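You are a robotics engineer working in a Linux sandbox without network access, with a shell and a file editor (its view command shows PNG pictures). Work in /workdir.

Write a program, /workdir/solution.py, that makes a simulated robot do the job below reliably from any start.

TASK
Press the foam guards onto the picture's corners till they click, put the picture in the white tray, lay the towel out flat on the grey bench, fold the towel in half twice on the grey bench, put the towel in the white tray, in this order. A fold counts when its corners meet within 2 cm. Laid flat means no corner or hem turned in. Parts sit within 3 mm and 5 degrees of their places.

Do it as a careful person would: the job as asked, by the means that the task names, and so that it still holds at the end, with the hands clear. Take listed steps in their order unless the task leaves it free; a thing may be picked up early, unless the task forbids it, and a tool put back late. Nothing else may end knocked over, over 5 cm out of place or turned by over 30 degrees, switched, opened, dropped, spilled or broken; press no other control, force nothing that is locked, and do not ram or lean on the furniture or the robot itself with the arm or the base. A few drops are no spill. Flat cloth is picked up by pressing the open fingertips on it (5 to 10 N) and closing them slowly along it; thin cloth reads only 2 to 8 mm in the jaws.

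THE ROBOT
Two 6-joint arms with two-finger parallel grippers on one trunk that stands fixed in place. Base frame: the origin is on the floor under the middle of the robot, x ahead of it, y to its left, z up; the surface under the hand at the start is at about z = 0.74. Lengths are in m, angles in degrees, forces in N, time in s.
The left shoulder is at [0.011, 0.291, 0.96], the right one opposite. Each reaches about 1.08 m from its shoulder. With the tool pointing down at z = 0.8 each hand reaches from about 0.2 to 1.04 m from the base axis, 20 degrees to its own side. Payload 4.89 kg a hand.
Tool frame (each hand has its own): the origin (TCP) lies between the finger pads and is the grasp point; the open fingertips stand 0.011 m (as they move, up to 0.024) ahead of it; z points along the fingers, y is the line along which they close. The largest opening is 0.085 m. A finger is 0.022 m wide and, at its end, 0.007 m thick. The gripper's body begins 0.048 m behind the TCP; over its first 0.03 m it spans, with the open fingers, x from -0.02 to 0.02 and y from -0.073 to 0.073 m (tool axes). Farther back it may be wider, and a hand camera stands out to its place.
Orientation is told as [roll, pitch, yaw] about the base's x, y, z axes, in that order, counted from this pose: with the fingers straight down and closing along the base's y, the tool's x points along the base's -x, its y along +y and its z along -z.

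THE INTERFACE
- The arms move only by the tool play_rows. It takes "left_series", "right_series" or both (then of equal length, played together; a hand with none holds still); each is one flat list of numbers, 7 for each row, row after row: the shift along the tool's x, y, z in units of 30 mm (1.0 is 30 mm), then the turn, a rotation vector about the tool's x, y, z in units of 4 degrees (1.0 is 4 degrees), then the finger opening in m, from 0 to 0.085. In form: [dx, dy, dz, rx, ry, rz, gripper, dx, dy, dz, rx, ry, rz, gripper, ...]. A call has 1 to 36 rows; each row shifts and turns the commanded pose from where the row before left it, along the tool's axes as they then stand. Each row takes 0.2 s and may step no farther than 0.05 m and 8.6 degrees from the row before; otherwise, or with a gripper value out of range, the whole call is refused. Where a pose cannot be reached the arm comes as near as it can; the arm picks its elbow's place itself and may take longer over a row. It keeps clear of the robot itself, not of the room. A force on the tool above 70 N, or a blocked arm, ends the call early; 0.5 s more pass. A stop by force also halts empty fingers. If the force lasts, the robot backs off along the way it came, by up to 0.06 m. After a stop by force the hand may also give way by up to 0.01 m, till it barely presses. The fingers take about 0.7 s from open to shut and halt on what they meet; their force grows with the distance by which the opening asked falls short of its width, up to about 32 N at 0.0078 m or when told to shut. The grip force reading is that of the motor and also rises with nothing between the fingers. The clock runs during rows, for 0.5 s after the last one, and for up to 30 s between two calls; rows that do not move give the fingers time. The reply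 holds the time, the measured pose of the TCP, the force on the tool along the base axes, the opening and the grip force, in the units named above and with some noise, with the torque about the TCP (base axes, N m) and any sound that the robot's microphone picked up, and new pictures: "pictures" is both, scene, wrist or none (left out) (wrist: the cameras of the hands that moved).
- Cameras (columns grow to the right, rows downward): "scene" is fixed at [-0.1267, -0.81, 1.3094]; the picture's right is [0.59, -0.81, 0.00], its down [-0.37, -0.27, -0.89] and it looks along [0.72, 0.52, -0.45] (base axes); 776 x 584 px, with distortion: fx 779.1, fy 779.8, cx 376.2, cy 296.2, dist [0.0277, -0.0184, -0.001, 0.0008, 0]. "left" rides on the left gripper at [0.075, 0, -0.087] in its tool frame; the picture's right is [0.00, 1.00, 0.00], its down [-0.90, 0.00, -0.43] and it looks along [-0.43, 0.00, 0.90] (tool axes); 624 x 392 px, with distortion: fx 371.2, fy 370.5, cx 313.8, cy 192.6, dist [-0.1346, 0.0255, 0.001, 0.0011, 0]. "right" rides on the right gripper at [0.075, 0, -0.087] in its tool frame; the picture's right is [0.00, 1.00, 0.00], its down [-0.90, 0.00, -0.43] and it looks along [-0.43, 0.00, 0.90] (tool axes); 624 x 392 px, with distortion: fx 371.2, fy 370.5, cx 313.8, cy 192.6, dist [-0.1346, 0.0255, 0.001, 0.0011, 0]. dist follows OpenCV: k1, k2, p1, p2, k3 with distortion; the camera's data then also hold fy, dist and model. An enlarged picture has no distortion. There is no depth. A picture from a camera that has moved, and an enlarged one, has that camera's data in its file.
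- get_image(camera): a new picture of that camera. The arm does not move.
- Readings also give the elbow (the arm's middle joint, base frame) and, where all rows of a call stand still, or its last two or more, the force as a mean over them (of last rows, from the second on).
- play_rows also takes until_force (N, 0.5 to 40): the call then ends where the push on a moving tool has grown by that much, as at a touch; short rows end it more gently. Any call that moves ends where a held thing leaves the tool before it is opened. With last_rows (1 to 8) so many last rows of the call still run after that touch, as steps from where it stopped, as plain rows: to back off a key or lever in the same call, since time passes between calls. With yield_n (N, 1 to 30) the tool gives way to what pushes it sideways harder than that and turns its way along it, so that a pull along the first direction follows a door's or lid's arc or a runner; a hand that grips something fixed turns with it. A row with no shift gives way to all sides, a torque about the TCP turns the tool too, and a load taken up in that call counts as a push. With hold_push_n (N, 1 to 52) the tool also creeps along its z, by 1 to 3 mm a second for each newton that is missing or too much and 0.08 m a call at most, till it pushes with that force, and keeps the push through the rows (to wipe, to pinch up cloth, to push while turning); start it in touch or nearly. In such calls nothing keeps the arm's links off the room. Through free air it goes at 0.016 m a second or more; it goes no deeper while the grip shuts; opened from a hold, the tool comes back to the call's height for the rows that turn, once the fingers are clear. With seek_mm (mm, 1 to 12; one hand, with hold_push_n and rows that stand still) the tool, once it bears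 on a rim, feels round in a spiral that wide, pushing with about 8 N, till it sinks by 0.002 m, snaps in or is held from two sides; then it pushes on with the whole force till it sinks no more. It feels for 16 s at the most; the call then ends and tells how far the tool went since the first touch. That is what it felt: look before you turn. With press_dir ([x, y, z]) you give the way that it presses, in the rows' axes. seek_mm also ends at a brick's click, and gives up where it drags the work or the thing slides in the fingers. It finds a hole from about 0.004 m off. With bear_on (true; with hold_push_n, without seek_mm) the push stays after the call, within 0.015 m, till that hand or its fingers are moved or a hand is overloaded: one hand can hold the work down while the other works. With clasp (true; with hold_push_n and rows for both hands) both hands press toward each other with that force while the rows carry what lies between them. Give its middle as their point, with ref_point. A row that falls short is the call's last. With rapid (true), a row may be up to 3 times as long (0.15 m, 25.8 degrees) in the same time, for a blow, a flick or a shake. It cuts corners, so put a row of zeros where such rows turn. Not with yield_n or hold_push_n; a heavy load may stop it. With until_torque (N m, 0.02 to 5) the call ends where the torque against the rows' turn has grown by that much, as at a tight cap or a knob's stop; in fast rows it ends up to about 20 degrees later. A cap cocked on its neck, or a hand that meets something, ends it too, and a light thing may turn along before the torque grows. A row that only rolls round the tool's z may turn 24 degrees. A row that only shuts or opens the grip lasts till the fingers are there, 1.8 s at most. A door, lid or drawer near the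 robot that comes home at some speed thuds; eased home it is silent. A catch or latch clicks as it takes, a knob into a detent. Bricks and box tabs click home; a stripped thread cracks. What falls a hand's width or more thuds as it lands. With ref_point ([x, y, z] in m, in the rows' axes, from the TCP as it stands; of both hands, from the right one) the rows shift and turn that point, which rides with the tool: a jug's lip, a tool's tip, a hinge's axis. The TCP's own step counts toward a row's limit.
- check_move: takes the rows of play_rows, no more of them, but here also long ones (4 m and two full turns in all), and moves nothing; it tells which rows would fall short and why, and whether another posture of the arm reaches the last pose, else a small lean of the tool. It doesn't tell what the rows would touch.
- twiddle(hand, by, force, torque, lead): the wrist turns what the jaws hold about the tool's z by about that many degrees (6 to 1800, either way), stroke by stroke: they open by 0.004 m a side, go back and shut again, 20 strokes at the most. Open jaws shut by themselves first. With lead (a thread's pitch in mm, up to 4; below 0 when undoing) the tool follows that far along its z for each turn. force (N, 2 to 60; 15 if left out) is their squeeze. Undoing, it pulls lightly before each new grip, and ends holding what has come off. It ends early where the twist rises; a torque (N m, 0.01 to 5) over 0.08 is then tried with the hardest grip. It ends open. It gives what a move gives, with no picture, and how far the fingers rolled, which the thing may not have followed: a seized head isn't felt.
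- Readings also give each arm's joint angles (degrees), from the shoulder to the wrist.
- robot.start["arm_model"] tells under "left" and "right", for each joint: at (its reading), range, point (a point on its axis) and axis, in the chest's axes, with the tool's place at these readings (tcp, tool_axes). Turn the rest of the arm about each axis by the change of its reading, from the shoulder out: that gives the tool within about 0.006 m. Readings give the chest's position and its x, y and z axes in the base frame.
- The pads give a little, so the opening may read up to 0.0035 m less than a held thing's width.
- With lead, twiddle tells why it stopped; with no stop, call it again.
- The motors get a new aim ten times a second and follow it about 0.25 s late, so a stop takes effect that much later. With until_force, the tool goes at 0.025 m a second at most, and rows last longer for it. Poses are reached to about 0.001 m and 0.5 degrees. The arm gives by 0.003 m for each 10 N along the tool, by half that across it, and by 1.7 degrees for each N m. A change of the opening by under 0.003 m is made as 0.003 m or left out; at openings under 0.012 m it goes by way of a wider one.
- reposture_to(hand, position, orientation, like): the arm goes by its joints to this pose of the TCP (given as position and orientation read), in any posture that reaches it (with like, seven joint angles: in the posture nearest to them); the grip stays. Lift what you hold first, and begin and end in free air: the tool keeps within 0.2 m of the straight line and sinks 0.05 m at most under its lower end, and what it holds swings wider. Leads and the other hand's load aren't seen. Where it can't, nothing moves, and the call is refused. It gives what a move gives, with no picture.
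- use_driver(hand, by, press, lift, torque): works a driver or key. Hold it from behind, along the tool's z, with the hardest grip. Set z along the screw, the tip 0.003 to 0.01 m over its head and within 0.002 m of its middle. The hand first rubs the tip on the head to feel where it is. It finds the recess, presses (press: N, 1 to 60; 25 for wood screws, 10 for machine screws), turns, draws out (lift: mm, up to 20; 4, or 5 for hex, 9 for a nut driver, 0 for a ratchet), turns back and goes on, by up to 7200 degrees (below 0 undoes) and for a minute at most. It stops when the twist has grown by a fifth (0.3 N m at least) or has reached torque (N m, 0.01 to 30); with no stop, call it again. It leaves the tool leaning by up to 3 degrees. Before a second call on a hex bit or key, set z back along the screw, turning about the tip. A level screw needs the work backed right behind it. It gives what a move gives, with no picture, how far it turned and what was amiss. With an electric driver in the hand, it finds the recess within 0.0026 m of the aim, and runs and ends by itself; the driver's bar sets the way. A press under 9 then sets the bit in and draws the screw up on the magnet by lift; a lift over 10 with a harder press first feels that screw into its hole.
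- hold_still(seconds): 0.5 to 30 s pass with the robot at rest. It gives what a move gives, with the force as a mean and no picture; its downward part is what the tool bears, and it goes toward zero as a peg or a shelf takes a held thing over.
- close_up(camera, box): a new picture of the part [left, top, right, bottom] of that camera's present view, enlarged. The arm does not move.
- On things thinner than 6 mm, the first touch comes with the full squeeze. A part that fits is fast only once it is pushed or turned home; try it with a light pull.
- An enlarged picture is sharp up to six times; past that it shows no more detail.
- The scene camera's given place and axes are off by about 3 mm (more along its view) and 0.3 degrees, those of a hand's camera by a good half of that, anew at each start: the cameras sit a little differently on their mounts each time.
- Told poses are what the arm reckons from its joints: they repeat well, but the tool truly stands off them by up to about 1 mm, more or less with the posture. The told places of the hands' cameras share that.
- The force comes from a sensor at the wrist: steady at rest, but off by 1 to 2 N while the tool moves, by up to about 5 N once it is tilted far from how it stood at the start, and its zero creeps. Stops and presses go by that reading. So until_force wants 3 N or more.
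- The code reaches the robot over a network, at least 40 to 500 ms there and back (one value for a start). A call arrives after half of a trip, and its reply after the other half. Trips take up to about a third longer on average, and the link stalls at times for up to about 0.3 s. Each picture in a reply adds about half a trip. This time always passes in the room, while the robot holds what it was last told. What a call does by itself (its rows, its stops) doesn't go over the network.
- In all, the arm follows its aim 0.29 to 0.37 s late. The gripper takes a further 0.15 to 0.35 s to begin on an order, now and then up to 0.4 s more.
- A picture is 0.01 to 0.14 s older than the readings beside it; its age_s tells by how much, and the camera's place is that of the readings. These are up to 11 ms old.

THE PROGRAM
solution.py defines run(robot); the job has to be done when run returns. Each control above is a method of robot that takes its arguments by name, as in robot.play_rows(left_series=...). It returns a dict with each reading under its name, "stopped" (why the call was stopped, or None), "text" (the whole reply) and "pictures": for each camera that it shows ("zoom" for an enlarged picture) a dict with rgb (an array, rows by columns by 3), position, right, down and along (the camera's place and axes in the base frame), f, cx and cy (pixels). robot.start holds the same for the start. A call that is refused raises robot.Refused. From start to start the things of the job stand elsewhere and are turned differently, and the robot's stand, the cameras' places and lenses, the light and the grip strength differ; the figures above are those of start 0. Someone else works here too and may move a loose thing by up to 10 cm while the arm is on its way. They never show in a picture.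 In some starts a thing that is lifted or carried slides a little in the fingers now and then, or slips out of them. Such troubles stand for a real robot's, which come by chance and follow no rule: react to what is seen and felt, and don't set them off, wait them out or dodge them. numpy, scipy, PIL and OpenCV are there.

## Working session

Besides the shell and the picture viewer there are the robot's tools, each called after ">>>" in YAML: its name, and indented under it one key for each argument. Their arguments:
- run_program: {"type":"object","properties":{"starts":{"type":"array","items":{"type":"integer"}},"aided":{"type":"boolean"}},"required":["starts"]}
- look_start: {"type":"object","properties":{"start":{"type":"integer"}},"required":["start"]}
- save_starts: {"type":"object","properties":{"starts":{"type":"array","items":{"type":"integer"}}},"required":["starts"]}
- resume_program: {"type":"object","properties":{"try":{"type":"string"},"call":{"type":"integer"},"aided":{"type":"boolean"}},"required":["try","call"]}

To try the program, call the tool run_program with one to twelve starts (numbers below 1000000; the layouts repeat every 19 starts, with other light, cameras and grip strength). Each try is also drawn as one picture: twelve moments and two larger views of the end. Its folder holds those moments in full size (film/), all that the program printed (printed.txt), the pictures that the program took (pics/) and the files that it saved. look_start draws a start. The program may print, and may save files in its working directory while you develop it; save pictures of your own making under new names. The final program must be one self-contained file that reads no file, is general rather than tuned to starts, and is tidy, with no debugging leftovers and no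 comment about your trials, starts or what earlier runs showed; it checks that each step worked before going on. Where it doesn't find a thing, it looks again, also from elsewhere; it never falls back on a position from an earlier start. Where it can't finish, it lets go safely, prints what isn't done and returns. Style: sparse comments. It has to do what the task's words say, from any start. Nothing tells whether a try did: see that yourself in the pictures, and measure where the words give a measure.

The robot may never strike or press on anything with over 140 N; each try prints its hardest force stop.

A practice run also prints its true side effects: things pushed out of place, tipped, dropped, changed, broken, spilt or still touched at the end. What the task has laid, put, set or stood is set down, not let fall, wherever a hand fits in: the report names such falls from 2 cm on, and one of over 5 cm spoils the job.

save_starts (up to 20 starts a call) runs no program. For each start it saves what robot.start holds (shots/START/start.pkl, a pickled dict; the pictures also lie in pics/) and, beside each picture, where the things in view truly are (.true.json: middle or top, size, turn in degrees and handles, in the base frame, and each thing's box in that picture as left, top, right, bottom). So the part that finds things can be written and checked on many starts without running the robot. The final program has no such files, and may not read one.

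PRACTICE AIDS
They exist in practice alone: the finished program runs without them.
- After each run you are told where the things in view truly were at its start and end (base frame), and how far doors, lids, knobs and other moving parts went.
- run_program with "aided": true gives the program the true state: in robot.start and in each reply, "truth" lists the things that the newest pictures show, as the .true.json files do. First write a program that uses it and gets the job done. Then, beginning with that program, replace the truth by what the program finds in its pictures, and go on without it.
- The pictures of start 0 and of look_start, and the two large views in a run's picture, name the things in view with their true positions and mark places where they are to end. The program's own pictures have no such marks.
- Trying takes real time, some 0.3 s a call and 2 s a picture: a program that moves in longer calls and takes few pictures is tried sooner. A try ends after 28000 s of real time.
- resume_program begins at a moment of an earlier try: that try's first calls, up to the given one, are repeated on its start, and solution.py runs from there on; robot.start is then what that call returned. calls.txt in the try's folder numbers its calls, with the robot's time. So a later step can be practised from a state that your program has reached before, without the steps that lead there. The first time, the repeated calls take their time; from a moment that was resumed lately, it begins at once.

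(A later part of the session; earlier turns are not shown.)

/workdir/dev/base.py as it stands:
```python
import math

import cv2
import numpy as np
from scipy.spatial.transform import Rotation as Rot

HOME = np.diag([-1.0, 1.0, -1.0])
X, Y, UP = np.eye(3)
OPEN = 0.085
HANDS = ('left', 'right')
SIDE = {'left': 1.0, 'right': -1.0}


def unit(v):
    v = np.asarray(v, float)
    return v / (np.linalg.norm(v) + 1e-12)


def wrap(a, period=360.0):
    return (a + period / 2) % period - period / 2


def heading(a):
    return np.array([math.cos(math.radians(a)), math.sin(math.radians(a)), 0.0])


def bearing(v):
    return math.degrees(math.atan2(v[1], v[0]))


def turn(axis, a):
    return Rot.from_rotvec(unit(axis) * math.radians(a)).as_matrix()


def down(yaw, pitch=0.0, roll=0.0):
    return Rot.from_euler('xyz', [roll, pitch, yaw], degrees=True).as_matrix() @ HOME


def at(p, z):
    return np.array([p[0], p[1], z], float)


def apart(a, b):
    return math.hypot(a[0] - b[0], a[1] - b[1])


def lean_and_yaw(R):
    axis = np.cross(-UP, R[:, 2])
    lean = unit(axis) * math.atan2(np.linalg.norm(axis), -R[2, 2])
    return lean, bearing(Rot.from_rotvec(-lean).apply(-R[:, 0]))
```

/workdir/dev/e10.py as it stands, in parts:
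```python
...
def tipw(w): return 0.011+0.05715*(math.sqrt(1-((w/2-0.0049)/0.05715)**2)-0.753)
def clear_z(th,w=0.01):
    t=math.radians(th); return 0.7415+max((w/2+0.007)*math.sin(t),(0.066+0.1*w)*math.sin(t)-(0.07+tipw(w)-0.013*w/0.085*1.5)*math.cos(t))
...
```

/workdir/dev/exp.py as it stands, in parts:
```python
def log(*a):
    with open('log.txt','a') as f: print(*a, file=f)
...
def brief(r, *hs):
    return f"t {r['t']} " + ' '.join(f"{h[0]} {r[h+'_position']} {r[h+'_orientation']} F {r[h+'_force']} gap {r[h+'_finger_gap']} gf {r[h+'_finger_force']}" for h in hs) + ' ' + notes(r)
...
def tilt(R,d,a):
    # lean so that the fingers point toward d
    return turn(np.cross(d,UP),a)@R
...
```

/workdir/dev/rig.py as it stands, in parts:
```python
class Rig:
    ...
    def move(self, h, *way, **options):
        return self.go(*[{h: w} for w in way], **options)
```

```bash
cd /workdir; cat dev/exp.py dev/e10.py; cat dev/fake.py /tmp/t.py; cat /tmp/v.py dev/util.py dev/layouts.py
```

```text
def log(*a):
    with open('log.txt','a') as f: print(*a, file=f)
def notes(r):
    return ' | '.join(l for l in r['text'].split('\n') if not l.startswith(('left_','right_','chest','t:','left joints','right joints')))[:260]
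def brief(r, *hs):
    return f"t {r['t']} " + ' '.join(f"{h[0]} {r[h+'_position']} {r[h+'_orientation']} F {r[h+'_force']} gap {r[h+'_finger_gap']} gf {r[h+'_finger_force']}" for h in hs) + ' ' + notes(r)
def thing(r, name):
    return [t for t in r['truth'] if t['name']==name]
KEYS=[0.7138,0.4931,0.6388,0.261,-0.0556,0.2544,0.2633,0.2784,-0.1009,0.8288,-0.0365,1.0026]
def variant(robot):
    return int(np.argmin(np.abs(np.array(KEYS)-robot.start['pictures']['scene']['position'][0])))
def tw(r):
    t = thing(r,'towel')
    return (t[0]['own_corners'], t[0]['lies_open'], t[0]['top_z']) if t else None
TIP=0.0235
def tipat(p,R,g=None): return (np.asarray(p,float)-TIP*R[:,2], R, g)
def tilt(R,d,a):
    # lean so that the fingers point toward d
    return turn(np.cross(d,UP),a)@R
def pinch(g, spots, w=0.04, push=7, pics='none'):
    g.go({h:tipat(at(p,0.82),R,w) for h,(p,R) in spots.items()}, {h:tipat(at(p,0.757),R,w) for h,(p,R) in spots.items()})
    for h,(p,R) in spots.items():
        r = g.move(h,(g.pos[h]-0.03*UP,), until_force=4); log(' touch',brief(r,h)[:110])
    ws=list(np.arange(w-0.006,0.011,-0.006))+[0.0]
    r = g.go(*[{h:(None,None,x) for h in spots} for x in ws], hold_push_n=push, pictures=pics); log(' pinch',brief(r,*spots))
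    return r
def flat_lab(g, robot, v):
    C = np.array(thing(robot.start,'towel')[0]['own_corners'])
    m = np.array(thing(robot.start,'towel')[0]['centre'])
    e = unit(at(C[2]-C[3],0)); n = np.cross(e, UP)
    if n@(m-C[2])<0: n=-n
    R = down(wrap(bearing(e)-90,180))
    pinch(g,{'left':(C[2]-e*0.022+n*0.010,R),'right':(C[3]+e*0.022+n*0.010,R)})
    cy=-0.27; S={'left':1,'right':-1}; X=np.array([1.,0,0])
    def P(x,z,w,a=0,gr=None,**k): return {**{h:tipat([x,cy+S[h]*w/2,z],tilt(down(0),X,a),gr) for h in HANDS},**k}
    g.go({h:(at(g.pos[h],0.95),) for h in HANDS}, P(0.55,1.17,0.18))
    r=g.go(P(0.55,1.17,0.27), until_force=3); log('taut',brief(r,*HANDS))
    w=g.pos['left'][1]-g.pos['right'][1]-0.003
    r=g.go(P(0.80,1.17,w,45,step=0.03),dict(P(0.80,1.17,w,45),rows=4),P(0.42,0.79,w,0,step=0.025),P(0.375,0.752,w,0,step=0.02),P(0.375,0.752,w,0,0.04,rows=3),P(0.365,0.85,w,0,0.04),pictures='scene')
    log('laid',brief(r,*HANDS),tw(r))
    return r
def top(g,c,z=1.1):
    r=g.go({'left':(np.array([0.5,0.15,1.05]),down(0),0.085),'right':(np.array([c[0],c[1],z]),down(0,20),0.085)},pictures='both'); return r
YC=-0.08
def flat2(g,robot):
    C = np.array(thing(robot.start,'towel')[0]['own_corners']); m = np.array(thing(robot.start,'towel')[0]['centre'])
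    e = unit(at(C[2]-C[3],0)); n = np.cross(e, UP)
    if n@(m-C[2])<0: n=-n
    R = down(wrap(bearing(e)-90,180))
    pinch(g,{'left':(C[2]-e*0.022+n*0.010,R),'right':(C[3]+e*0.022+n*0.010,R)})
    def P(x,z,w,a=0,gr=None,**k): return {**{h:tipat([x,YC+SIDE[h]*w/2,z],tilt(down(0),X,a),gr) for h in HANDS},**k}
    g.go({h:(at(g.pos[h],0.95),) for h in HANDS}, P(0.6,1.17,0.18))
    r=g.go(P(0.6,1.17,0.27), until_force=3); log('taut',brief(r,*HANDS))
    w=g.pos['left'][1]-g.pos['right'][1]-0.003
    r=g.go(P(0.92,1.17,w,45,step=0.03),dict(P(0.92,1.17,w,45),rows=4),P(0.47,0.79,w,0,step=0.025),P(0.41,0.752,w,0,step=0.02),P(0.41,0.752,w,0,0.04,rows=3),P(0.40,0.85,w,0,0.04))
def look(g,c,z=1.0):
    r=g.go({'left':(np.array([0.45,0.25,1.0]),None,0.085),'right':(at(c,z),down(0,20),0.085)},pictures='wrist'); return np.array(tw(r)[0]),tw(r)
def spread(C): return 'SPREAD %.0f'%(1000*max(apart(a,b) for a in C for b in C)),((C-C.mean(0))*1000).round().astype(int)[:,:2].T.tolist()

# fold-2 tilt, pinch w, push, two hands; carries: (grip tilt or None for a top pinch, depth, held by left, lay tilt)
V=[(30,60,10,0,[(45,30,1,45),(45,30,0,58)]),(45,60,10,0,[(45,30,0,45),(58,30,0,58)]),(45,45,7,0,[(58,30,1,45),(58,40,1,58)]),
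   (58,60,10,0,[(58,30,1,58),(45,40,0,45)]),(58,80,12,0,[(58,40,0,58),(30,30,1,45)]),(58,45,7,0,[(None,22,0,0),(None,22,0,30)]),
   (70,60,10,0,[(45,40,1,45),(None,30,0,0)]),(70,45,12,0,[(58,25,1,58),(45,40,1,58)]),(80,60,10,0,[(None,30,0,20),(58,40,0,45)]),
   (45,60,10,1,[(45,40,1,45),(58,30,1,58)]),(58,60,10,1,[(58,40,1,58),(58,30,0,45)]),(70,60,10,1,[(58,30,1,45),(45,30,0,45)])]
def tipw(w): return 0.011+0.05715*(math.sqrt(1-((w/2-0.0049)/0.05715)**2)-0.753)
def clear_z(th,w=0.01):
    t=math.radians(th); return 0.7415+max((w/2+0.007)*math.sin(t),(0.066+0.1*w)*math.sin(t)-(0.07+tipw(w)-0.013*w/0.085*1.5)*math.cos(t))
def lay(g,hs,Rs,offs,start,d,L,extra,th=0,zend=0.754,tag='',open_=0.04):
    mid=np.mean([g.pos[h]+TIP*g.rot[h][:,2] for h in hs],0); top=0.74+L+0.02
    legs=[{h:(at(g.pos[h],top+TIP),) for h in hs}|{'step':0.03}]
    a=wrap(bearing(offs[hs[0]])-bearing(g.pos[hs[0]]-mid)) if len(hs)>1 else 0
    def P(s,z,**k): return {h:tipat(at(start+d*s+offs[h],z),tilt(Rs[h],d,-th)) for h in hs}|k
    if abs(a)>20:
        for t in (0.2,0.4,0.6,0.8,1.0):
            T=turn(UP,a*(t-1)); legs.append({h:(at(mid+(start-mid)*t+T@offs[h],top+TIP),T@Rs[h]) for h in hs}|{'step':0.03})
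    g.go(*legs,P(0,top,step=0.03),P(0,top,rows=3))
    zend=max(zend,clear_z(th))
    r=g.go(P(0.03,top-0.05,step=0.02),P(L-0.03+extra,max(0.78,zend+0.01),step=0.02),P(L+0.02+extra,zend,step=0.015),pictures='scene' if th else 'none'); log(' held'+tag,brief(r,*hs),spread(np.array(tw(r)[0])) if th and tw(r) else '')
    t=math.radians(th); c=(-d*math.cos(t)+UP*math.sin(t))*(0.012 if th else 0)
    g.go({h:(g.pos[h]+c,None,0.034) for h in hs},{h:() for h in hs}|{'rows':2},{h:(g.pos[h]+c-0.045*g.rot[h][:,2]+0.01*d,) for h in hs}|{'step':0.015},{h:(at(g.pos[h]+0.03*d,0.9),Rs[h]) for h in hs})
def run(robot):
    g = Rig(robot); v=variant(robot); th,w,push,two,carries=V[v]; log('V',v,V[v]); w/=1000
    B=thing(robot.start,'picture')[0]; p=np.array(B['centre'])-0.056*heading(B['yaw']+90); R=down(wrap(B['yaw'],180))
    g.move('left',(at(p,0.85),R,0.034),(at(p,0.80),)); r=g.move('left',(at(p,0.775),),until_force=4); log('glass',brief(r,'left'))
    g.move('left',(g.pos['left']+0.002*UP,),(None,None,0.0)); log(brief(g.last,'left'))
    g.go({'left':(g.pos['left']+0.12*Y-0.001*UP,)},step=0.025); log(brief(g.last,'left'))
    g.go({'left':(g.pos['left']+0.12*Y,)},step=0.025); log(brief(g.last,'left'))
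    r=g.move('left',(None,None,0.034),(at(g.pos['left'],0.95),),pictures='wrist'); log('BOARD',[(t['centre'],t['yaw']) for t in thing(r,'picture board')+thing(r,'picture')])
    if thing(r,'picture board')[0]['centre'][1]<0.22: return
    flat2(g,robot)
    C,t=look(g,[0.6,YC],1.1); log('FLAT',t)
    if two:
        ml,mr=(C[1]+C[2])/2,(C[0]+C[3])/2; e=unit(at(ml-mr,0)); R=down(bearing(e)-180); o=np.cross(UP,e)*-0.0055
        pinch(g,{'left':(ml-e*0.015+o,R),'right':(mr+e*0.015+o,R)})
        sep=apart(g.pos['left'],g.pos['right'])-0.002
        lay(g,HANDS,{h:down(0) for h in HANDS},{'left':-X*sep/2,'right':X*sep/2},np.array([0.60,YC+0.13,0]),-Y,0.21,0.02)
        C,t=look(g,[0.6,YC]); log('FOLD1',t[1:], 'ERR',((C[1]-C[2])*1000).round(),((C[0]-C[3])*1000).round())
        A=(C[1]+C[2])/2; B=(C[0]+C[3])/2; m=(A+B)/2; u=unit(at(B-A,0)); e=np.cross(UP,u); y=bearing(e)
        pinch(g,{'left':(m-e*0.022,down(y-180)),'right':(m-e*0.178,down(y))},w,push)
        sep=apart(g.pos['left'],g.pos['right'])-0.002
        lay(g,HANDS,{'left':down(-90),'right':down(90)},{h:SIDE[h]*Y*sep/2 for h in HANDS},np.array([0.35,YC,0]),X,0.15,0.03,th,0.76); L,W=0.15,0.205
    else:
        ml,mr=(C[2]+C[3])/2,(C[0]+C[1])/2; e=unit(at(mr-ml,0)); R=down(bearing(e)); o=np.cross(UP,e)*0.0055
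        g.go({'left':(at(ml,0.92),R)})
        pinch(g,{'left':(ml+e*0.015+o,R),'right':(mr-e*0.015+o,R)})
        sep=apart(g.pos['left'],g.pos['right'])-0.002
        lay(g,HANDS,{h:down(0) for h in HANDS},{'left':-X*sep/2,'right':X*sep/2},np.array([0.59,YC+0.07,0]),-Y,0.15,0.02)
        C,t=look(g,[0.6,YC],1.1); log('FOLD1',t[1:], 'ERR',((C[1]-C[0])*1000).round(),((C[2]-C[3])*1000).round())
        A=(C[2]+C[3])/2; B=(C[0]+C[1])/2; u=unit(at(B-A,0)); e=np.cross(UP,u)
        pinch(g,{'right':((A+B)/2-e*0.074,down(bearing(e)))},w,push)
        lay(g,['right'],{'right':down(90)},{'right':0*X},np.array([0.33,YC-0.07,0]),X,0.21,0.03,th,0.76); L,W=0.21,0.15
    def view(tag):
        r=g.go({'left':(np.array([0.45,0.25,1.0]),down(0),0.085),'right':(np.array([0.5,-0.13,0.98]),down(90,0),0.085)},pictures='both'); t=thing(r,'towel')[0]; C=np.array(t['own_corners'])
        log(tag,tw(r)[1:],*spread(C)); v_=View(r['pictures']['right']); 
        xs,ys=np.meshgrid(np.arange(0.28,0.75,0.001),np.arange(-0.35,0.1,0.001)); im=v_.sample(np.dstack([xs,ys,0*xs+0.757])).astype(float); m=im[...,0]>1.7*im[...,1]+10
        P=np.c_[xs[m],ys[m]]; yc=np.median(P[P[:,0]>P[:,0].max()-0.05,1]); xe=P[abs(P[:,1]-yc)<0.02,0].max()
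        return np.array([xe,yc,0])
    E=view('FOLD2')
    for gt,depth,hold,lt in carries:
        h='right'
        if gt is None: pinch(g,{h:(E-X*depth/1000,down(90))},0.055,8)
        else:
            if hold:
                g.move('left',(at(E-X*(L-0.05),0.85),down(0),0.04),(at(E-X*(L-0.05),0.80),)); g.move('left',(at(g.pos['left'],0.77),),until_force=3)
            w=0.05; R=tilt(down(90),X,-gt); t=math.radians(gt); c=-X*math.cos(t)+UP*math.sin(t); z=clear_z(gt,w)
            def T(x,w_,z_=None): return (at(E+X*x+c*(w_/2),z if z_ is None else z_)-tipw(w_)*R[:,2],R,w_)
            g.move(h,T(0.03,w,0.86),T(0.03,w,z+0.015),T(0.02,w)); r=g.move(h,T(-depth/1000,w),step=0.012); log(' in',brief(r,h)[:120])
            r=g.move(h,*[T(-depth/1000,x,clear_z(gt,x)) for x in (0.04,0.03,0.02,0.012)],(None,None,0.0)); log(' scoop',brief(r,h)[:120])
            if hold: g.move('left',(at(g.pos['left'],0.86),),(np.array([0.45,0.25,1.0]),))
        lay(g,[h],{h:down(90)},{h:0*X},np.array([0.33 if not two else 0.37,YC-0.07,0]),X,L-0.015,0.02,lt,0.76)
        E=view(f'MOVED {gt,depth,hold,lt}')
# dry run against a kinematic stand-in for the robot
import pickle,sys,numpy as np,importlib.util,os,json
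os.chdir('/tmp')
spec=importlib.util.spec_from_file_location('sol','/workdir/solution.py'); S=importlib.util.module_from_spec(spec); spec.loader.exec_module(S)
from scipy.spatial.transform import Rotation as Rot
class Fake:
    def __init__(s,n,towels):
        s.start=pickle.load(open(f'/workdir/shots/{n}/start.pkl','rb')); T=[]
        for f in('scene','left','right'): T+=json.load(open(f'/workdir/shots/{n}/pics/000_{f}.true.json'))['things']
        s.start['truth']=T; s.st=dict(s.start); s.t=0; s.towels=list(towels); s.n=0
        s.p={h:np.array(s.start[h+'_position']) for h in S.HANDS}; s.R={h:S.down(*s.start[h+'_orientation'][::-1]) for h in S.HANDS}
    def play_rows(s,pictures='none',**k):
        s.n+=1; rows={h:np.reshape(k[h+'_series'],(-1,7)) for h in S.HANDS if h+'_series' in k}; bad=set()
        for i in range(len(next(iter(rows.values())))):
            L={}
            for h in S.HANDS:
                if h in rows:
                    r=rows[h][i]; assert np.linalg.norm(r[:3])*.03<=.05 and np.linalg.norm(r[3:6])*4<=8.6,(r)
                    s.p[h]=s.p[h]+s.R[h]@r[:3]*.03; s.R[h]=s.R[h]@Rot.from_rotvec(r[3:6]*4,degrees=True).as_matrix()
                    if 'until_force' in k: s.p[h][2]=max(s.p[h][2],0.766)
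                sp,roll,L[h]=S.arm_shape(h,s.p[h][None],s.R[h][None])
                if sp[0]<0: bad.add(h+' reach')
                if abs(roll[0])>175: bad.add(h+' roll')
                if min(S.capsule_gap(a,b)[0] for a in L[h][:2] for b in L[h][4:])<0.07: bad.add(h+' own')
            if min(S.capsule_gap(a,b)[0] for a in L['left'] for b in L['right'])<0.0: bad.add('arms')
            s.t+=0.2
        s.t+=0.5
        if bad: print('  call',s.n,bad,s.p['left'].round(2),s.p['right'].round(2))
        o=dict(s.st,t=round(s.t,1),stopped=None,text='')
        for h in S.HANDS:
            o[h+'_position']=s.p[h].round(4).tolist(); o[h+'_orientation']=Rot.from_matrix(s.R[h]@S.HOME).as_euler('xyz',degrees=True).round(1).tolist()
        if pictures=='wrist' and len(rows)==2 and s.towels: o['truth']=[dict(name='towel',own_corners=s.towels.pop(0),lies_open=1,top_z=0)]
        return o
exec(open('/workdir/dev/fake.py').read())
z=0.743
class VV:
    def __init__(s,p): pass
    def sample(s,P):
        m=(P[...,0]<0.585)&(P[...,0]>0.38)&(abs(P[...,1]+0.15)<0.07); return m[...,None]*np.array([200,0,0])
S.View=VV
for v in (0,4,7,8,11):
    S.variant=lambda r:v; print(v)
    flat=[[0.82,-0.23,z],[0.82,0.07,z],[0.40,0.07,z],[0.40,-0.23,z]]
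    f1=[[0.75,0.02,z],[0.45,0.02,z],[0.45,0.02,z],[0.75,0.02,z]] if v>8 else [[0.80,0,z],[0.80,0,z],[0.38,0,z],[0.38,0,z]]
    f=Fake(9,[flat,f1]); f.st['pictures']={'right':0}
    for t in f.start['truth']:
        if t['name']=='picture board': t['centre'][1]=0.3
    S.run(f); print('  t',round(f.t))
exec(open('/workdir/dev/util.py').read())
run=sys.argv[1]; ims=[]
for s in map(int,sys.argv[2].split(',')):
    fs=sorted(glob.glob(f'/workdir/runs/{run}_start{s}/pics/*_right.png'))
    for k in map(int,sys.argv[3].split(',')):
        im=ortho(load(fs[k]),[0.60,-0.07],-90,(0.17,0.15),0.00072,0.75).copy(); cv2.putText(im,f'{s} {k}',(4,24),0,0.7,(255,255,0),2); ims.append(im)
while len(ims)%4: ims.append(ims[0]*0)
save('m.png',np.vstack([np.hstack(ims[i:i+4]) for i in range(0,len(ims),4)]))
import json,os,pickle,sys,glob
exec(open('/workdir/dev/base.py').read()); exec(open('/workdir/dev/cam.py').read())
def loadpic(p):
    p=p[:-4] if p.endswith('.png') else p
    j=json.load(open(p+'.json')); j['rgb']=cv2.imread(p+'.png')[...,::-1].copy(); return j
def load(p): return View(loadpic(p))
def ortho(v,c,yaw,half,res,z):
    a=np.arange(-half[0],half[0]+1e-9,res); b=np.arange(-half[1],half[1]+1e-9,res)
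    P=at(c,z)+a[None,:,None]*heading(yaw)-b[:,None,None]*heading(yaw+90)
    return v.sample(P)
def save(n,im): cv2.imwrite('/workdir/pics/'+n,np.ascontiguousarray(im[...,::-1]) if im.ndim==3 else im)
exec(open('/workdir/dev/util.py').read())
def truth(s):
    T=[]
    for f in ('scene','left','right'):
        T+=json.load(open(f'/workdir/shots/{s}/pics/000_{f}.true.json'))['things']
    g=lambda n,k:[t for t in T if t['name']==n and k in t][0]
    gs={tuple(t['centre']):t for t in T if t['name']=='corner guard'}
    return dict(pic=g('picture','centre'),tray=g('white tray','centre'),board=g('picture board','centre'),bench=g('grey bench','top'),towel=g('towel','centre'),guards=list(gs.values()))
def rect(c,yaw,a,b):
    return np.array([at(c,0)+i*a/2*heading(yaw)+j*b/2*heading(yaw+90) for i,j in((1,1),(-1,1),(-1,-1),(1,-1))])[:,:2]
if __name__=='__main__':
    ims=[]
    for s in range(19):
        t=truth(s); K=250; im=np.full((270,380,3),255,np.uint8)
        px=lambda P:np.int32(np.c_[(0.6-np.atleast_2d(P)[:,1])*K,(1.2-np.atleast_2d(P)[:,0])*K])
        cv2.fillPoly(im,[px(rect(t['bench']['top'],0,0.8,1.58))],(210,210,210))
        cv2.fillPoly(im,[px(rect(t['board']['centre'],t['board']['yaw'],0.22,0.34))],(40,90,40))
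        cv2.fillPoly(im,[px(rect(t['pic']['centre'],t['pic']['yaw'],0.17,0.13))],(40,70,140))
        cv2.fillPoly(im,[px(rect(t['tray']['centre'],t['tray']['yaw'],0.23,0.29))],(150,220,240))
        cv2.fillPoly(im,[px(np.array(t['towel']['corners'])[:,:2])],(60,60,230))
        for y in (0.42,-0.42): cv2.circle(im,tuple(px([0.06,y])[0].tolist()),int(0.92*K),(255,0,0),1)
        cv2.polylines(im,[px(rect([1.03,0.37],0,0.30,0.42))],True,(0,0,0),1)
        cv2.putText(im,str(s),(4,260),0,0.7,(0,0,0),2); ims.append(im)
    ims.append(np.full_like(im,255))
    cv2.imwrite('/workdir/pics/m.png',np.vstack([np.hstack(ims[i:i+5]) for i in range(0,20,5)]))
```

```bash
cd /workdir; python3 - <<'E'
s=open('dev/e10.py').read()
old=s[s.index("            if hold:\n                g.move('left',(at(E-X*(L-0.05),0.85)"):s.index("            r=g.move(h,*[T(-depth")]
new='''            w=0.05; R=tilt(down(90),X,-gt); t=math.radians(gt); c=-X*math.cos(t)+UP*math.sin(t); z=clear_z(gt,w)
            def T(x,w_,z_=None): return (at(E+X*x+c*(w_/2),z if z_ is None else z_)-tipw(w_)*R[:,2],R,w_)
            g.move(h,T(0.03,w,0.86))
            if hold:
                g.move('left',(at(E-X*(L-0.05),0.87),down(0),0.04),(at(E-X*(L-0.05),0.80),)); g.move('left',(at(g.pos['left'],0.77),),until_force=3)
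            g.move(h,T(0.03,w,z+0.015),T(0.02,w)); r=g.move(h,T(-depth/1000,w),step=0.012); log(' in',brief(r,h)[:120])
'''
s=s.replace(old,new)
s=s.replace("{h:(g.pos[h]+c-0.045*g.rot[h][:,2]+0.01*d,) for h in hs}|{'step':0.015},{h:(at(g.pos[h]+0.03*d,0.9),Rs[h]) for h in hs})","{h:(g.pos[h]+c-0.035*g.rot[h][:,2],) for h in hs}|{'step':0.015},{h:(at(g.pos[h]+0.02*d,0.84),tilt(Rs[h],d,-th*0.6)) for h in hs},{h:(at(g.pos[h]+0.02*d,0.9),Rs[h]) for h in hs})")
s=s.replace("g.move('left',(at(g.pos['left'],0.86),),(np.array([0.45,0.25,1.0]),))","g.move('left',(at(g.pos['left'],0.86),),(np.array([0.40,0.05,0.95]),),(np.array([0.45,0.25,1.0]),))")
open('dev/e10.py','w').write(s)
E
cat dev/base.py dev/cam.py dev/kin.py dev/rig.py dev/exp.py dev/e10.py > solution.py; sed -i 's/for v in (0,4,7,8,11)/for v in range(12)/' /tmp/t.py; python3 /tmp/t.py
```

```text
0
  t 112
1
  t 107
2
  call 33 {'arms'} [ 0.42 -0.15  0.8 ] [ 0.62 -0.15  0.87]
  call 38 {'arms'} [0.45 0.25 1.  ] [ 0.57 -0.15  0.77]
  call 44 {'arms'} [ 0.42 -0.15  0.8 ] [ 0.62 -0.15  0.87]
  call 49 {'arms'} [0.45 0.25 1.  ] [ 0.56 -0.15  0.77]
  t 120
3
  call 33 {'arms'} [ 0.42 -0.15  0.8 ] [ 0.62 -0.15  0.87]
  call 38 {'arms'} [0.45 0.25 1.  ] [ 0.57 -0.15  0.77]
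  t 114
4
  t 114
5
  t 102
6
  t 111
7
  call 33 {'arms'} [ 0.42 -0.15  0.8 ] [ 0.62 -0.15  0.87]
  call 38 {'arms'} [0.45 0.25 1.  ] [ 0.58 -0.15  0.77]
  t 120
8
  call 30 {'right reach'} [0.45 0.25 1.  ] [ 0.63 -0.15  0.9 ]
  t 105
9
  t 121
10
  t 115
11
  call 30 {'left reach'} [ 0.59 -0.    0.9 ] [ 0.59 -0.16  0.9 ]
  t 115
```

>>> run_program:
  starts: [9,28,47,66,85,104,123,142,161,180,199,218]
  aided: true

```text
start 9: the program ran to its end; ended at 156 s after 50 calls; force stops 0; side effects: none; picture: runs/012_start9/film.png
truly, at the start (base frame, m): corner guard middle [0.774, 0.004, 0.763], turned 96.0 degrees; corner guard middle [0.699, -0.004, 0.763], turned 96.0 degrees; corner guard middle [0.764, 0.103, 0.763], turned 96.0 degrees; corner guard middle [0.688, 0.095, 0.763], turned 96.0 degrees; picture middle [0.566, 0.032, 0.764], turned 96.0 degrees; white tray top [0.516, -0.661, 0.744], turned -94.0 degrees; towel middle [0.536, -0.218, 0.761], its own corners [[0.495, -0.244, 0.743], [0.578, -0.324, 0.743], [0.561, -0.082, 0.743], [0.383, -0.206, 0.743]], 29% lying open; grey bench top [0.72, -0.32, 0.74], turned -90.0 degrees; picture board middle [0.644, 0.04, 0.749], turned 96.0 degrees; white tray middle [0.516, -0.661, 0.767], turned -94.0 degrees
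truly, at the end (base frame, m): corner guard middle [0.774, 0.237, 0.763], turned 95.0 degrees; corner guard middle [0.698, 0.23, 0.763], turned 95.0 degrees; corner guard middle [0.765, 0.337, 0.763], turned 95.0 degrees; corner guard middle [0.689, 0.329, 0.763], turned 95.0 degrees; picture middle [0.567, 0.27, 0.764], turned 96.0 degrees; towel middle [0.49, -0.15, 0.753], its own corners [[0.372, -0.076, 0.745], [0.404, -0.102, 0.742], [0.44, -0.056, 0.756], [0.402, -0.086, 0.763]], 29% lying open; grey bench top [0.72, -0.32, 0.74], turned -90.0 degrees; picture board middle [0.644, 0.277, 0.749], turned 96.0 degrees

start 28: the program ran to its end; ended at 159 s after 47 calls; force stops 0; side effects: none; picture: runs/012_start28/film.png
truly, at the start (base frame, m): corner guard middle [0.774, 0.004, 0.763], turned 96.0 degrees; corner guard middle [0.699, -0.004, 0.763], turned 96.0 degrees; corner guard middle [0.764, 0.104, 0.763], turned 96.0 degrees; corner guard middle [0.688, 0.096, 0.763], turned 96.0 degrees; picture middle [0.566, 0.032, 0.764], turned 96.0 degrees; white tray top [0.516, -0.66, 0.744], turned -94.0 degrees; towel middle [0.536, -0.218, 0.761], its own corners [[0.495, -0.244, 0.743], [0.578, -0.324, 0.743], [0.562, -0.082, 0.743], [0.383, -0.206, 0.743]], 29% lying open; grey bench top [0.72, -0.32, 0.74], turned -90.0 degrees; picture board middle [0.644, 0.04, 0.749], turned 96.0 degrees; white tray middle [0.516, -0.66, 0.767], turned -94.0 degrees
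truly, at the end (base frame, m): corner guard middle [0.773, 0.238, 0.763], turned 95.0 degrees; corner guard middle [0.698, 0.232, 0.763], turned 95.0 degrees; corner guard middle [0.764, 0.338, 0.763], turned 95.0 degrees; corner guard middle [0.689, 0.332, 0.763], turned 95.0 degrees; picture middle [0.567, 0.271, 0.764], turned 96.0 degrees; towel middle [0.488, -0.154, 0.752], its own corners [[0.389, -0.09, 0.743], [0.409, -0.115, 0.742], [0.397, -0.073, 0.762], [0.375, -0.104, 0.743]], 27% lying open; grey bench top [0.72, -0.32, 0.74], turned -90.0 degrees; picture board middle [0.644, 0.278, 0.749], turned 95.0 degrees

start 47: the program ran to its end; ended at 170 s after 53 calls; force stops 0; side effects: none; picture: runs/012_start47/film.png
truly, at the start (base frame, m): corner guard middle [0.774, 0.004, 0.763], turned 96.0 degrees; corner guard middle [0.699, -0.004, 0.763], turned 96.0 degrees; corner guard middle [0.764, 0.103, 0.763], turned 96.0 degrees; corner guard middle [0.688, 0.095, 0.763], turned 96.0 degrees; picture middle [0.566, 0.032, 0.764], turned 96.0 degrees; white tray top [0.516, -0.661, 0.744], turned -94.0 degrees; towel middle [0.536, -0.218, 0.761], its own corners [[0.495, -0.244, 0.743], [0.578, -0.324, 0.743], [0.561, -0.082, 0.743], [0.383, -0.206, 0.743]], 29% lying open; grey bench top [0.72, -0.32, 0.74], turned -90.0 degrees; picture board middle [0.644, 0.04, 0.749], turned 96.0 degrees; white tray middle [0.516, -0.661, 0.767], turned -94.0 degrees
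truly, at the end (base frame, m): corner guard middle [0.771, 0.231, 0.763], turned 93.0 degrees; corner guard middle [0.697, 0.229, 0.763], turned 94.0 degrees; corner guard middle [0.766, 0.33, 0.763], turned 93.0 degrees; corner guard middle [0.69, 0.326, 0.763], turned 93.0 degrees; picture middle [0.567, 0.268, 0.764], turned 96.0 degrees; towel middle [0.489, -0.163, 0.756], its own corners [[0.379, -0.119, 0.743], [0.415, -0.13, 0.743], [0.396, -0.093, 0.75], [0.375, -0.135, 0.75]], 26% lying open; grey bench top [0.72, -0.32, 0.74], turned -90.0 degrees; picture board middle [0.644, 0.275, 0.749], turned 96.0 degrees

start 66: the program ran to its end; ended at 159 s after 50 calls; force stops 0; side effects: none; picture: runs/012_start66/film.png
truly, at the start (base frame, m): corner guard middle [0.774, 0.004, 0.763], turned 96.0 degrees; corner guard middle [0.699, -0.004, 0.763], turned 96.0 degrees; corner guard middle [0.764, 0.104, 0.763], turned 96.0 degrees; corner guard middle [0.688, 0.096, 0.763], turned 96.0 degrees; picture middle [0.566, 0.032, 0.764], turned 96.0 degrees; white tray top [0.516, -0.66, 0.744], turned -94.0 degrees; towel middle [0.536, -0.218, 0.761], its own corners [[0.495, -0.244, 0.743], [0.578, -0.324, 0.743], [0.562, -0.082, 0.743], [0.383, -0.206, 0.743]], 29% lying open; grey bench top [0.72, -0.32, 0.74], turned -90.0 degrees; picture board middle [0.644, 0.04, 0.749], turned 96.0 degrees; white tray middle [0.516, -0.66, 0.767], turned -94.0 degrees
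truly, at the end (base frame, m): corner guard middle [0.773, 0.239, 0.763], turned 95.0 degrees; corner guard middle [0.697, 0.231, 0.763], turned 96.0 degrees; corner guard middle [0.763, 0.338, 0.763], turned 95.0 degrees; corner guard middle [0.688, 0.331, 0.763], turned 96.0 degrees; picture middle [0.565, 0.27, 0.764], turned 96.0 degrees; towel middle [0.482, -0.159, 0.752], its own corners [[0.376, -0.08, 0.748], [0.357, -0.084, 0.743], [0.413, -0.079, 0.754], [0.38, -0.139, 0.76]], 30% lying open; grey bench top [0.72, -0.32, 0.74], turned -90.0 degrees; picture board middle [0.643, 0.277, 0.749], turned 96.0 degrees

start 85: the program ran to its end; ended at 170 s after 50 calls; force stops 0; side effects: none; picture: runs/012_start85/film.png
truly, at the start (base frame, m): corner guard middle [0.774, 0.004, 0.763], turned 96.0 degrees; corner guard middle [0.699, -0.004, 0.763], turned 96.0 degrees; corner guard middle [0.764, 0.103, 0.763], turned 96.0 degrees; corner guard middle [0.688, 0.095, 0.763], turned 96.0 degrees; picture middle [0.566, 0.032, 0.764], turned 96.0 degrees; white tray top [0.516, -0.661, 0.744], turned -94.0 degrees; towel middle [0.536, -0.218, 0.761], its own corners [[0.495, -0.244, 0.743], [0.578, -0.324, 0.743], [0.561, -0.082, 0.743], [0.383, -0.206, 0.743]], 29% lying open; grey bench top [0.72, -0.32, 0.74], turned -90.0 degrees; picture board middle [0.644, 0.04, 0.749], turned 96.0 degrees; white tray middle [0.516, -0.661, 0.767], turned -94.0 degrees
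truly, at the end (base frame, m): corner guard middle [0.774, 0.238, 0.763], turned 96.0 degrees; corner guard middle [0.699, 0.231, 0.763], turned 95.0 degrees; corner guard middle [0.765, 0.338, 0.763], turned 95.0 degrees; corner guard middle [0.689, 0.331, 0.763], turned 95.0 degrees; picture middle [0.567, 0.27, 0.764], turned 96.0 degrees; white tray top [0.516, -0.661, 0.744], turned -94.0 degrees; towel middle [0.501, -0.148, 0.752], its own corners [[0.395, -0.077, 0.743], [0.432, -0.11, 0.742], [0.431, -0.071, 0.766], [0.398, -0.103, 0.764]], 27% lying open; grey bench top [0.72, -0.32, 0.74], turned -90.0 degrees; picture board middle [0.645, 0.277, 0.749], turned 95.0 degrees

start 104: the program ran to its end; ended at 141 s after 45 calls; force stops 0; side effects: none; picture: runs/012_start104/film.png
truly, at the start (base frame, m): corner guard middle [0.774, 0.004, 0.763], turned 96.0 degrees; corner guard middle [0.699, -0.004, 0.763], turned 96.0 degrees; corner guard middle [0.764, 0.104, 0.763], turned 96.0 degrees; corner guard middle [0.688, 0.096, 0.763], turned 96.0 degrees; picture middle [0.566, 0.032, 0.764], turned 96.0 degrees; white tray top [0.516, -0.66, 0.744], turned -94.0 degrees; towel middle [0.536, -0.218, 0.761], its own corners [[0.495, -0.244, 0.743], [0.578, -0.324, 0.743], [0.562, -0.082, 0.743], [0.383, -0.206, 0.743]], 29% lying open; grey bench top [0.72, -0.32, 0.74], turned -90.0 degrees; picture board middle [0.644, 0.04, 0.749], turned 96.0 degrees; white tray middle [0.516, -0.66, 0.767], turned -94.0 degrees
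truly, at the end (base frame, m): corner guard middle [0.771, 0.236, 0.763], turned 95.0 degrees; corner guard middle [0.697, 0.231, 0.763], turned 95.0 degrees; corner guard middle [0.764, 0.335, 0.763], turned 94.0 degrees; corner guard middle [0.688, 0.33, 0.763], turned 94.0 degrees; picture middle [0.566, 0.271, 0.764], turned 96.0 degrees; towel middle [0.489, -0.156, 0.752], its own corners [[0.429, -0.063, 0.743], [0.384, -0.107, 0.743], [0.44, -0.047, 0.743], [0.37, -0.091, 0.743]], 29% lying open; picture board middle [0.643, 0.278, 0.749], turned 95.0 degrees

start 123: the program ran to its end; ended at 166 s after 49 calls; force stops 0; side effects: none; picture: runs/012_start123/film.png
truly, at the start (base frame, m): corner guard middle [0.774, 0.004, 0.763], turned 96.0 degrees; corner guard middle [0.699, -0.004, 0.763], turned 96.0 degrees; corner guard middle [0.764, 0.103, 0.763], turned 96.0 degrees; corner guard middle [0.688, 0.095, 0.763], turned 96.0 degrees; picture middle [0.566, 0.032, 0.764], turned 96.0 degrees; white tray top [0.516, -0.661, 0.744], turned -94.0 degrees; towel middle [0.536, -0.218, 0.761], its own corners [[0.495, -0.244, 0.743], [0.578, -0.324, 0.743], [0.561, -0.082, 0.743], [0.383, -0.206, 0.743]], 29% lying open; grey bench top [0.72, -0.32, 0.74], turned -90.0 degrees; picture board middle [0.644, 0.04, 0.749], turned 96.0 degrees; white tray middle [0.516, -0.661, 0.767], turned -94.0 degrees
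truly, at the end (base frame, m): corner guard middle [0.773, 0.239, 0.763], turned 95.0 degrees; corner guard middle [0.698, 0.232, 0.763], turned 95.0 degrees; corner guard middle [0.764, 0.338, 0.763], turned 95.0 degrees; corner guard middle [0.688, 0.332, 0.763], turned 95.0 degrees; picture middle [0.566, 0.27, 0.764], turned 96.0 degrees; towel middle [0.505, -0.147, 0.754], its own corners [[0.422, -0.069, 0.743], [0.361, -0.123, 0.743], [0.453, -0.049, 0.748], [0.417, -0.079, 0.749]], 28% lying open; picture board middle [0.643, 0.277, 0.749], turned 95.0 degrees

start 142: the program ran to its end; ended at 170 s after 53 calls; force stops 0; side effects: none; picture: runs/012_start142/film.png
truly, at the start (base frame, m): corner guard middle [0.774, 0.004, 0.763], turned 96.0 degrees; corner guard middle [0.699, -0.004, 0.763], turned 96.0 degrees; corner guard middle [0.764, 0.104, 0.763], turned 96.0 degrees; corner guard middle [0.688, 0.096, 0.763], turned 96.0 degrees; picture middle [0.566, 0.032, 0.764], turned 96.0 degrees; white tray top [0.516, -0.66, 0.744], turned -94.0 degrees; towel middle [0.536, -0.218, 0.761], its own corners [[0.495, -0.244, 0.743], [0.578, -0.324, 0.743], [0.562, -0.082, 0.743], [0.383, -0.206, 0.743]], 29% lying open; grey bench top [0.72, -0.32, 0.74], turned -90.0 degrees; picture board middle [0.644, 0.04, 0.749], turned 96.0 degrees; white tray middle [0.516, -0.66, 0.767], turned -94.0 degrees
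truly, at the end (base frame, m): corner guard middle [0.774, 0.239, 0.763], turned 95.0 degrees; corner guard middle [0.699, 0.232, 0.763], turned 95.0 degrees; corner guard middle [0.765, 0.338, 0.763], turned 95.0 degrees; corner guard middle [0.689, 0.332, 0.763], turned 95.0 degrees; picture middle [0.567, 0.271, 0.764], turned 96.0 degrees; towel middle [0.497, -0.16, 0.753], its own corners [[0.405, -0.082, 0.748], [0.358, -0.095, 0.743], [0.456, -0.062, 0.743], [0.418, -0.102, 0.759]], 30% lying open; grey bench top [0.72, -0.32, 0.74], turned -90.0 degrees; picture board middle [0.645, 0.278, 0.749], turned 95.0 degrees

start 161: the program ran to its end; ended at 158 s after 46 calls; force stops 0; side effects: none; picture: runs/012_start161/film.png
truly, at the start (base frame, m): corner guard middle [0.774, 0.004, 0.763], turned 96.0 degrees; corner guard middle [0.699, -0.004, 0.763], turned 96.0 degrees; corner guard middle [0.764, 0.104, 0.763], turned 96.0 degrees; corner guard middle [0.688, 0.096, 0.763], turned 96.0 degrees; picture middle [0.566, 0.032, 0.764], turned 96.0 degrees; white tray top [0.516, -0.66, 0.744], turned -94.0 degrees; towel middle [0.536, -0.218, 0.761], its own corners [[0.495, -0.244, 0.743], [0.578, -0.324, 0.743], [0.562, -0.082, 0.743], [0.383, -0.206, 0.743]], 29% lying open; grey bench top [0.72, -0.32, 0.74], turned -90.0 degrees; picture board middle [0.644, 0.04, 0.749], turned 96.0 degrees; white tray middle [0.516, -0.66, 0.767], turned -94.0 degrees
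truly, at the end (base frame, m): corner guard middle [0.773, 0.236, 0.763], turned 94.0 degrees; corner guard middle [0.697, 0.232, 0.763], turned 95.0 degrees; corner guard middle [0.765, 0.336, 0.763], turned 94.0 degrees; corner guard middle [0.689, 0.33, 0.763], turned 94.0 degrees; picture middle [0.566, 0.27, 0.764], turned 96.0 degrees; white tray top [0.516, -0.66, 0.744], turned -94.0 degrees; towel middle [0.481, -0.162, 0.752], its own corners [[0.388, -0.095, 0.743], [0.412, -0.119, 0.742], [0.391, -0.082, 0.744], [0.352, -0.121, 0.743]], 28% lying open; grey bench top [0.72, -0.32, 0.74], turned -90.0 degrees; picture board middle [0.644, 0.277, 0.749], turned 95.0 degrees

start 180: the program ran to its end; ended at 166 s after 53 calls; force stops 0; side effects: none; picture: runs/012_start180/film.png
truly, at the start (base frame, m): corner guard middle [0.774, 0.004, 0.763], turned 96.0 degrees; corner guard middle [0.699, -0.004, 0.763], turned 96.0 degrees; corner guard middle [0.764, 0.103, 0.763], turned 96.0 degrees; corner guard middle [0.688, 0.095, 0.763], turned 96.0 degrees; picture middle [0.566, 0.032, 0.764], turned 96.0 degrees; white tray top [0.516, -0.661, 0.744], turned -94.0 degrees; towel middle [0.536, -0.218, 0.761], its own corners [[0.495, -0.244, 0.743], [0.578, -0.324, 0.743], [0.561, -0.082, 0.743], [0.383, -0.206, 0.743]], 29% lying open; grey bench top [0.72, -0.32, 0.74], turned -90.0 degrees; picture board middle [0.644, 0.04, 0.749], turned 96.0 degrees; white tray middle [0.516, -0.661, 0.767], turned -94.0 degrees
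truly, at the end (base frame, m): corner guard middle [0.769, 0.235, 0.763], turned 94.0 degrees; corner guard middle [0.695, 0.231, 0.763], turned 94.0 degrees; corner guard middle [0.763, 0.334, 0.763], turned 94.0 degrees; corner guard middle [0.687, 0.329, 0.763], turned 93.0 degrees; picture middle [0.565, 0.271, 0.764], turned 96.0 degrees; towel middle [0.508, -0.152, 0.757], its own corners [[0.439, -0.08, 0.743], [0.459, -0.057, 0.761], [0.446, -0.066, 0.755], [0.428, -0.067, 0.743]], 24% lying open; grey bench top [0.72, -0.32, 0.74], turned -90.0 degrees; picture board middle [0.642, 0.277, 0.749], turned 95.0 degrees

start 199: the program ran to its end; ended at 158 s after 50 calls; force stops 0; side effects: none; picture: runs/012_start199/film.png
truly, at the start (base frame, m): corner guard middle [0.774, 0.004, 0.763], turned 96.0 degrees; corner guard middle [0.699, -0.004, 0.763], turned 96.0 degrees; corner guard middle [0.764, 0.103, 0.763], turned 96.0 degrees; corner guard middle [0.688, 0.095, 0.763], turned 96.0 degrees; picture middle [0.566, 0.032, 0.764], turned 96.0 degrees; white tray top [0.516, -0.661, 0.744], turned -94.0 degrees; towel middle [0.536, -0.218, 0.761], its own corners [[0.495, -0.244, 0.743], [0.578, -0.324, 0.743], [0.561, -0.082, 0.743], [0.383, -0.206, 0.743]], 29% lying open; grey bench top [0.72, -0.32, 0.74], turned -90.0 degrees; picture board middle [0.644, 0.04, 0.749], turned 96.0 degrees; white tray middle [0.516, -0.661, 0.767], turned -94.0 degrees
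truly, at the end (base frame, m): corner guard middle [0.772, 0.234, 0.763], turned 94.0 degrees; corner guard middle [0.697, 0.23, 0.763], turned 95.0 degrees; corner guard middle [0.765, 0.334, 0.763], turned 94.0 degrees; corner guard middle [0.689, 0.328, 0.763], turned 94.0 degrees; picture middle [0.567, 0.269, 0.764], turned 96.0 degrees; white tray top [0.516, -0.661, 0.744], turned -94.0 degrees; towel middle [0.506, -0.142, 0.756], its own corners [[0.465, -0.032, 0.746], [0.434, -0.066, 0.761], [0.427, -0.064, 0.753], [0.423, -0.056, 0.746]], 24% lying open; grey bench top [0.72, -0.32, 0.74], turned -90.0 degrees; picture board middle [0.644, 0.276, 0.749], turned 96.0 degrees

start 218: the program ran to its end; ended at 159 s after 50 calls; force stops 0; side effects: none; picture: runs/012_start218/film.png
truly, at the start (base frame, m): corner guard middle [0.774, 0.004, 0.763], turned 96.0 degrees; corner guard middle [0.699, -0.004, 0.763], turned 96.0 degrees; corner guard middle [0.764, 0.104, 0.763], turned 96.0 degrees; corner guard middle [0.688, 0.096, 0.763], turned 96.0 degrees; picture middle [0.566, 0.032, 0.764], turned 96.0 degrees; white tray top [0.516, -0.66, 0.744], turned -94.0 degrees; towel middle [0.536, -0.218, 0.761], its own corners [[0.495, -0.244, 0.743], [0.578, -0.324, 0.743], [0.562, -0.082, 0.743], [0.383, -0.206, 0.743]], 29% lying open; grey bench top [0.72, -0.32, 0.74], turned -90.0 degrees; picture board middle [0.644, 0.04, 0.749], turned 96.0 degrees; white tray middle [0.516, -0.66, 0.767], turned -94.0 degrees
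truly, at the end (base frame, m): corner guard middle [0.772, 0.231, 0.763], turned 93.0 degrees; corner guard middle [0.697, 0.228, 0.763], turned 94.0 degrees; corner guard middle [0.767, 0.329, 0.763], turned 93.0 degrees; corner guard middle [0.691, 0.326, 0.763], turned 93.0 degrees; picture middle [0.568, 0.269, 0.764], turned 96.0 degrees; towel middle [0.468, -0.136, 0.766], its own corners [[0.477, -0.127, 0.743], [0.436, -0.043, 0.744], [0.429, -0.049, 0.743], [0.479, -0.093, 0.744]], 20% lying open; grey bench top [0.72, -0.32, 0.74], turned -90.0 degrees; picture board middle [0.645, 0.276, 0.749], turned 96.0 degrees
```

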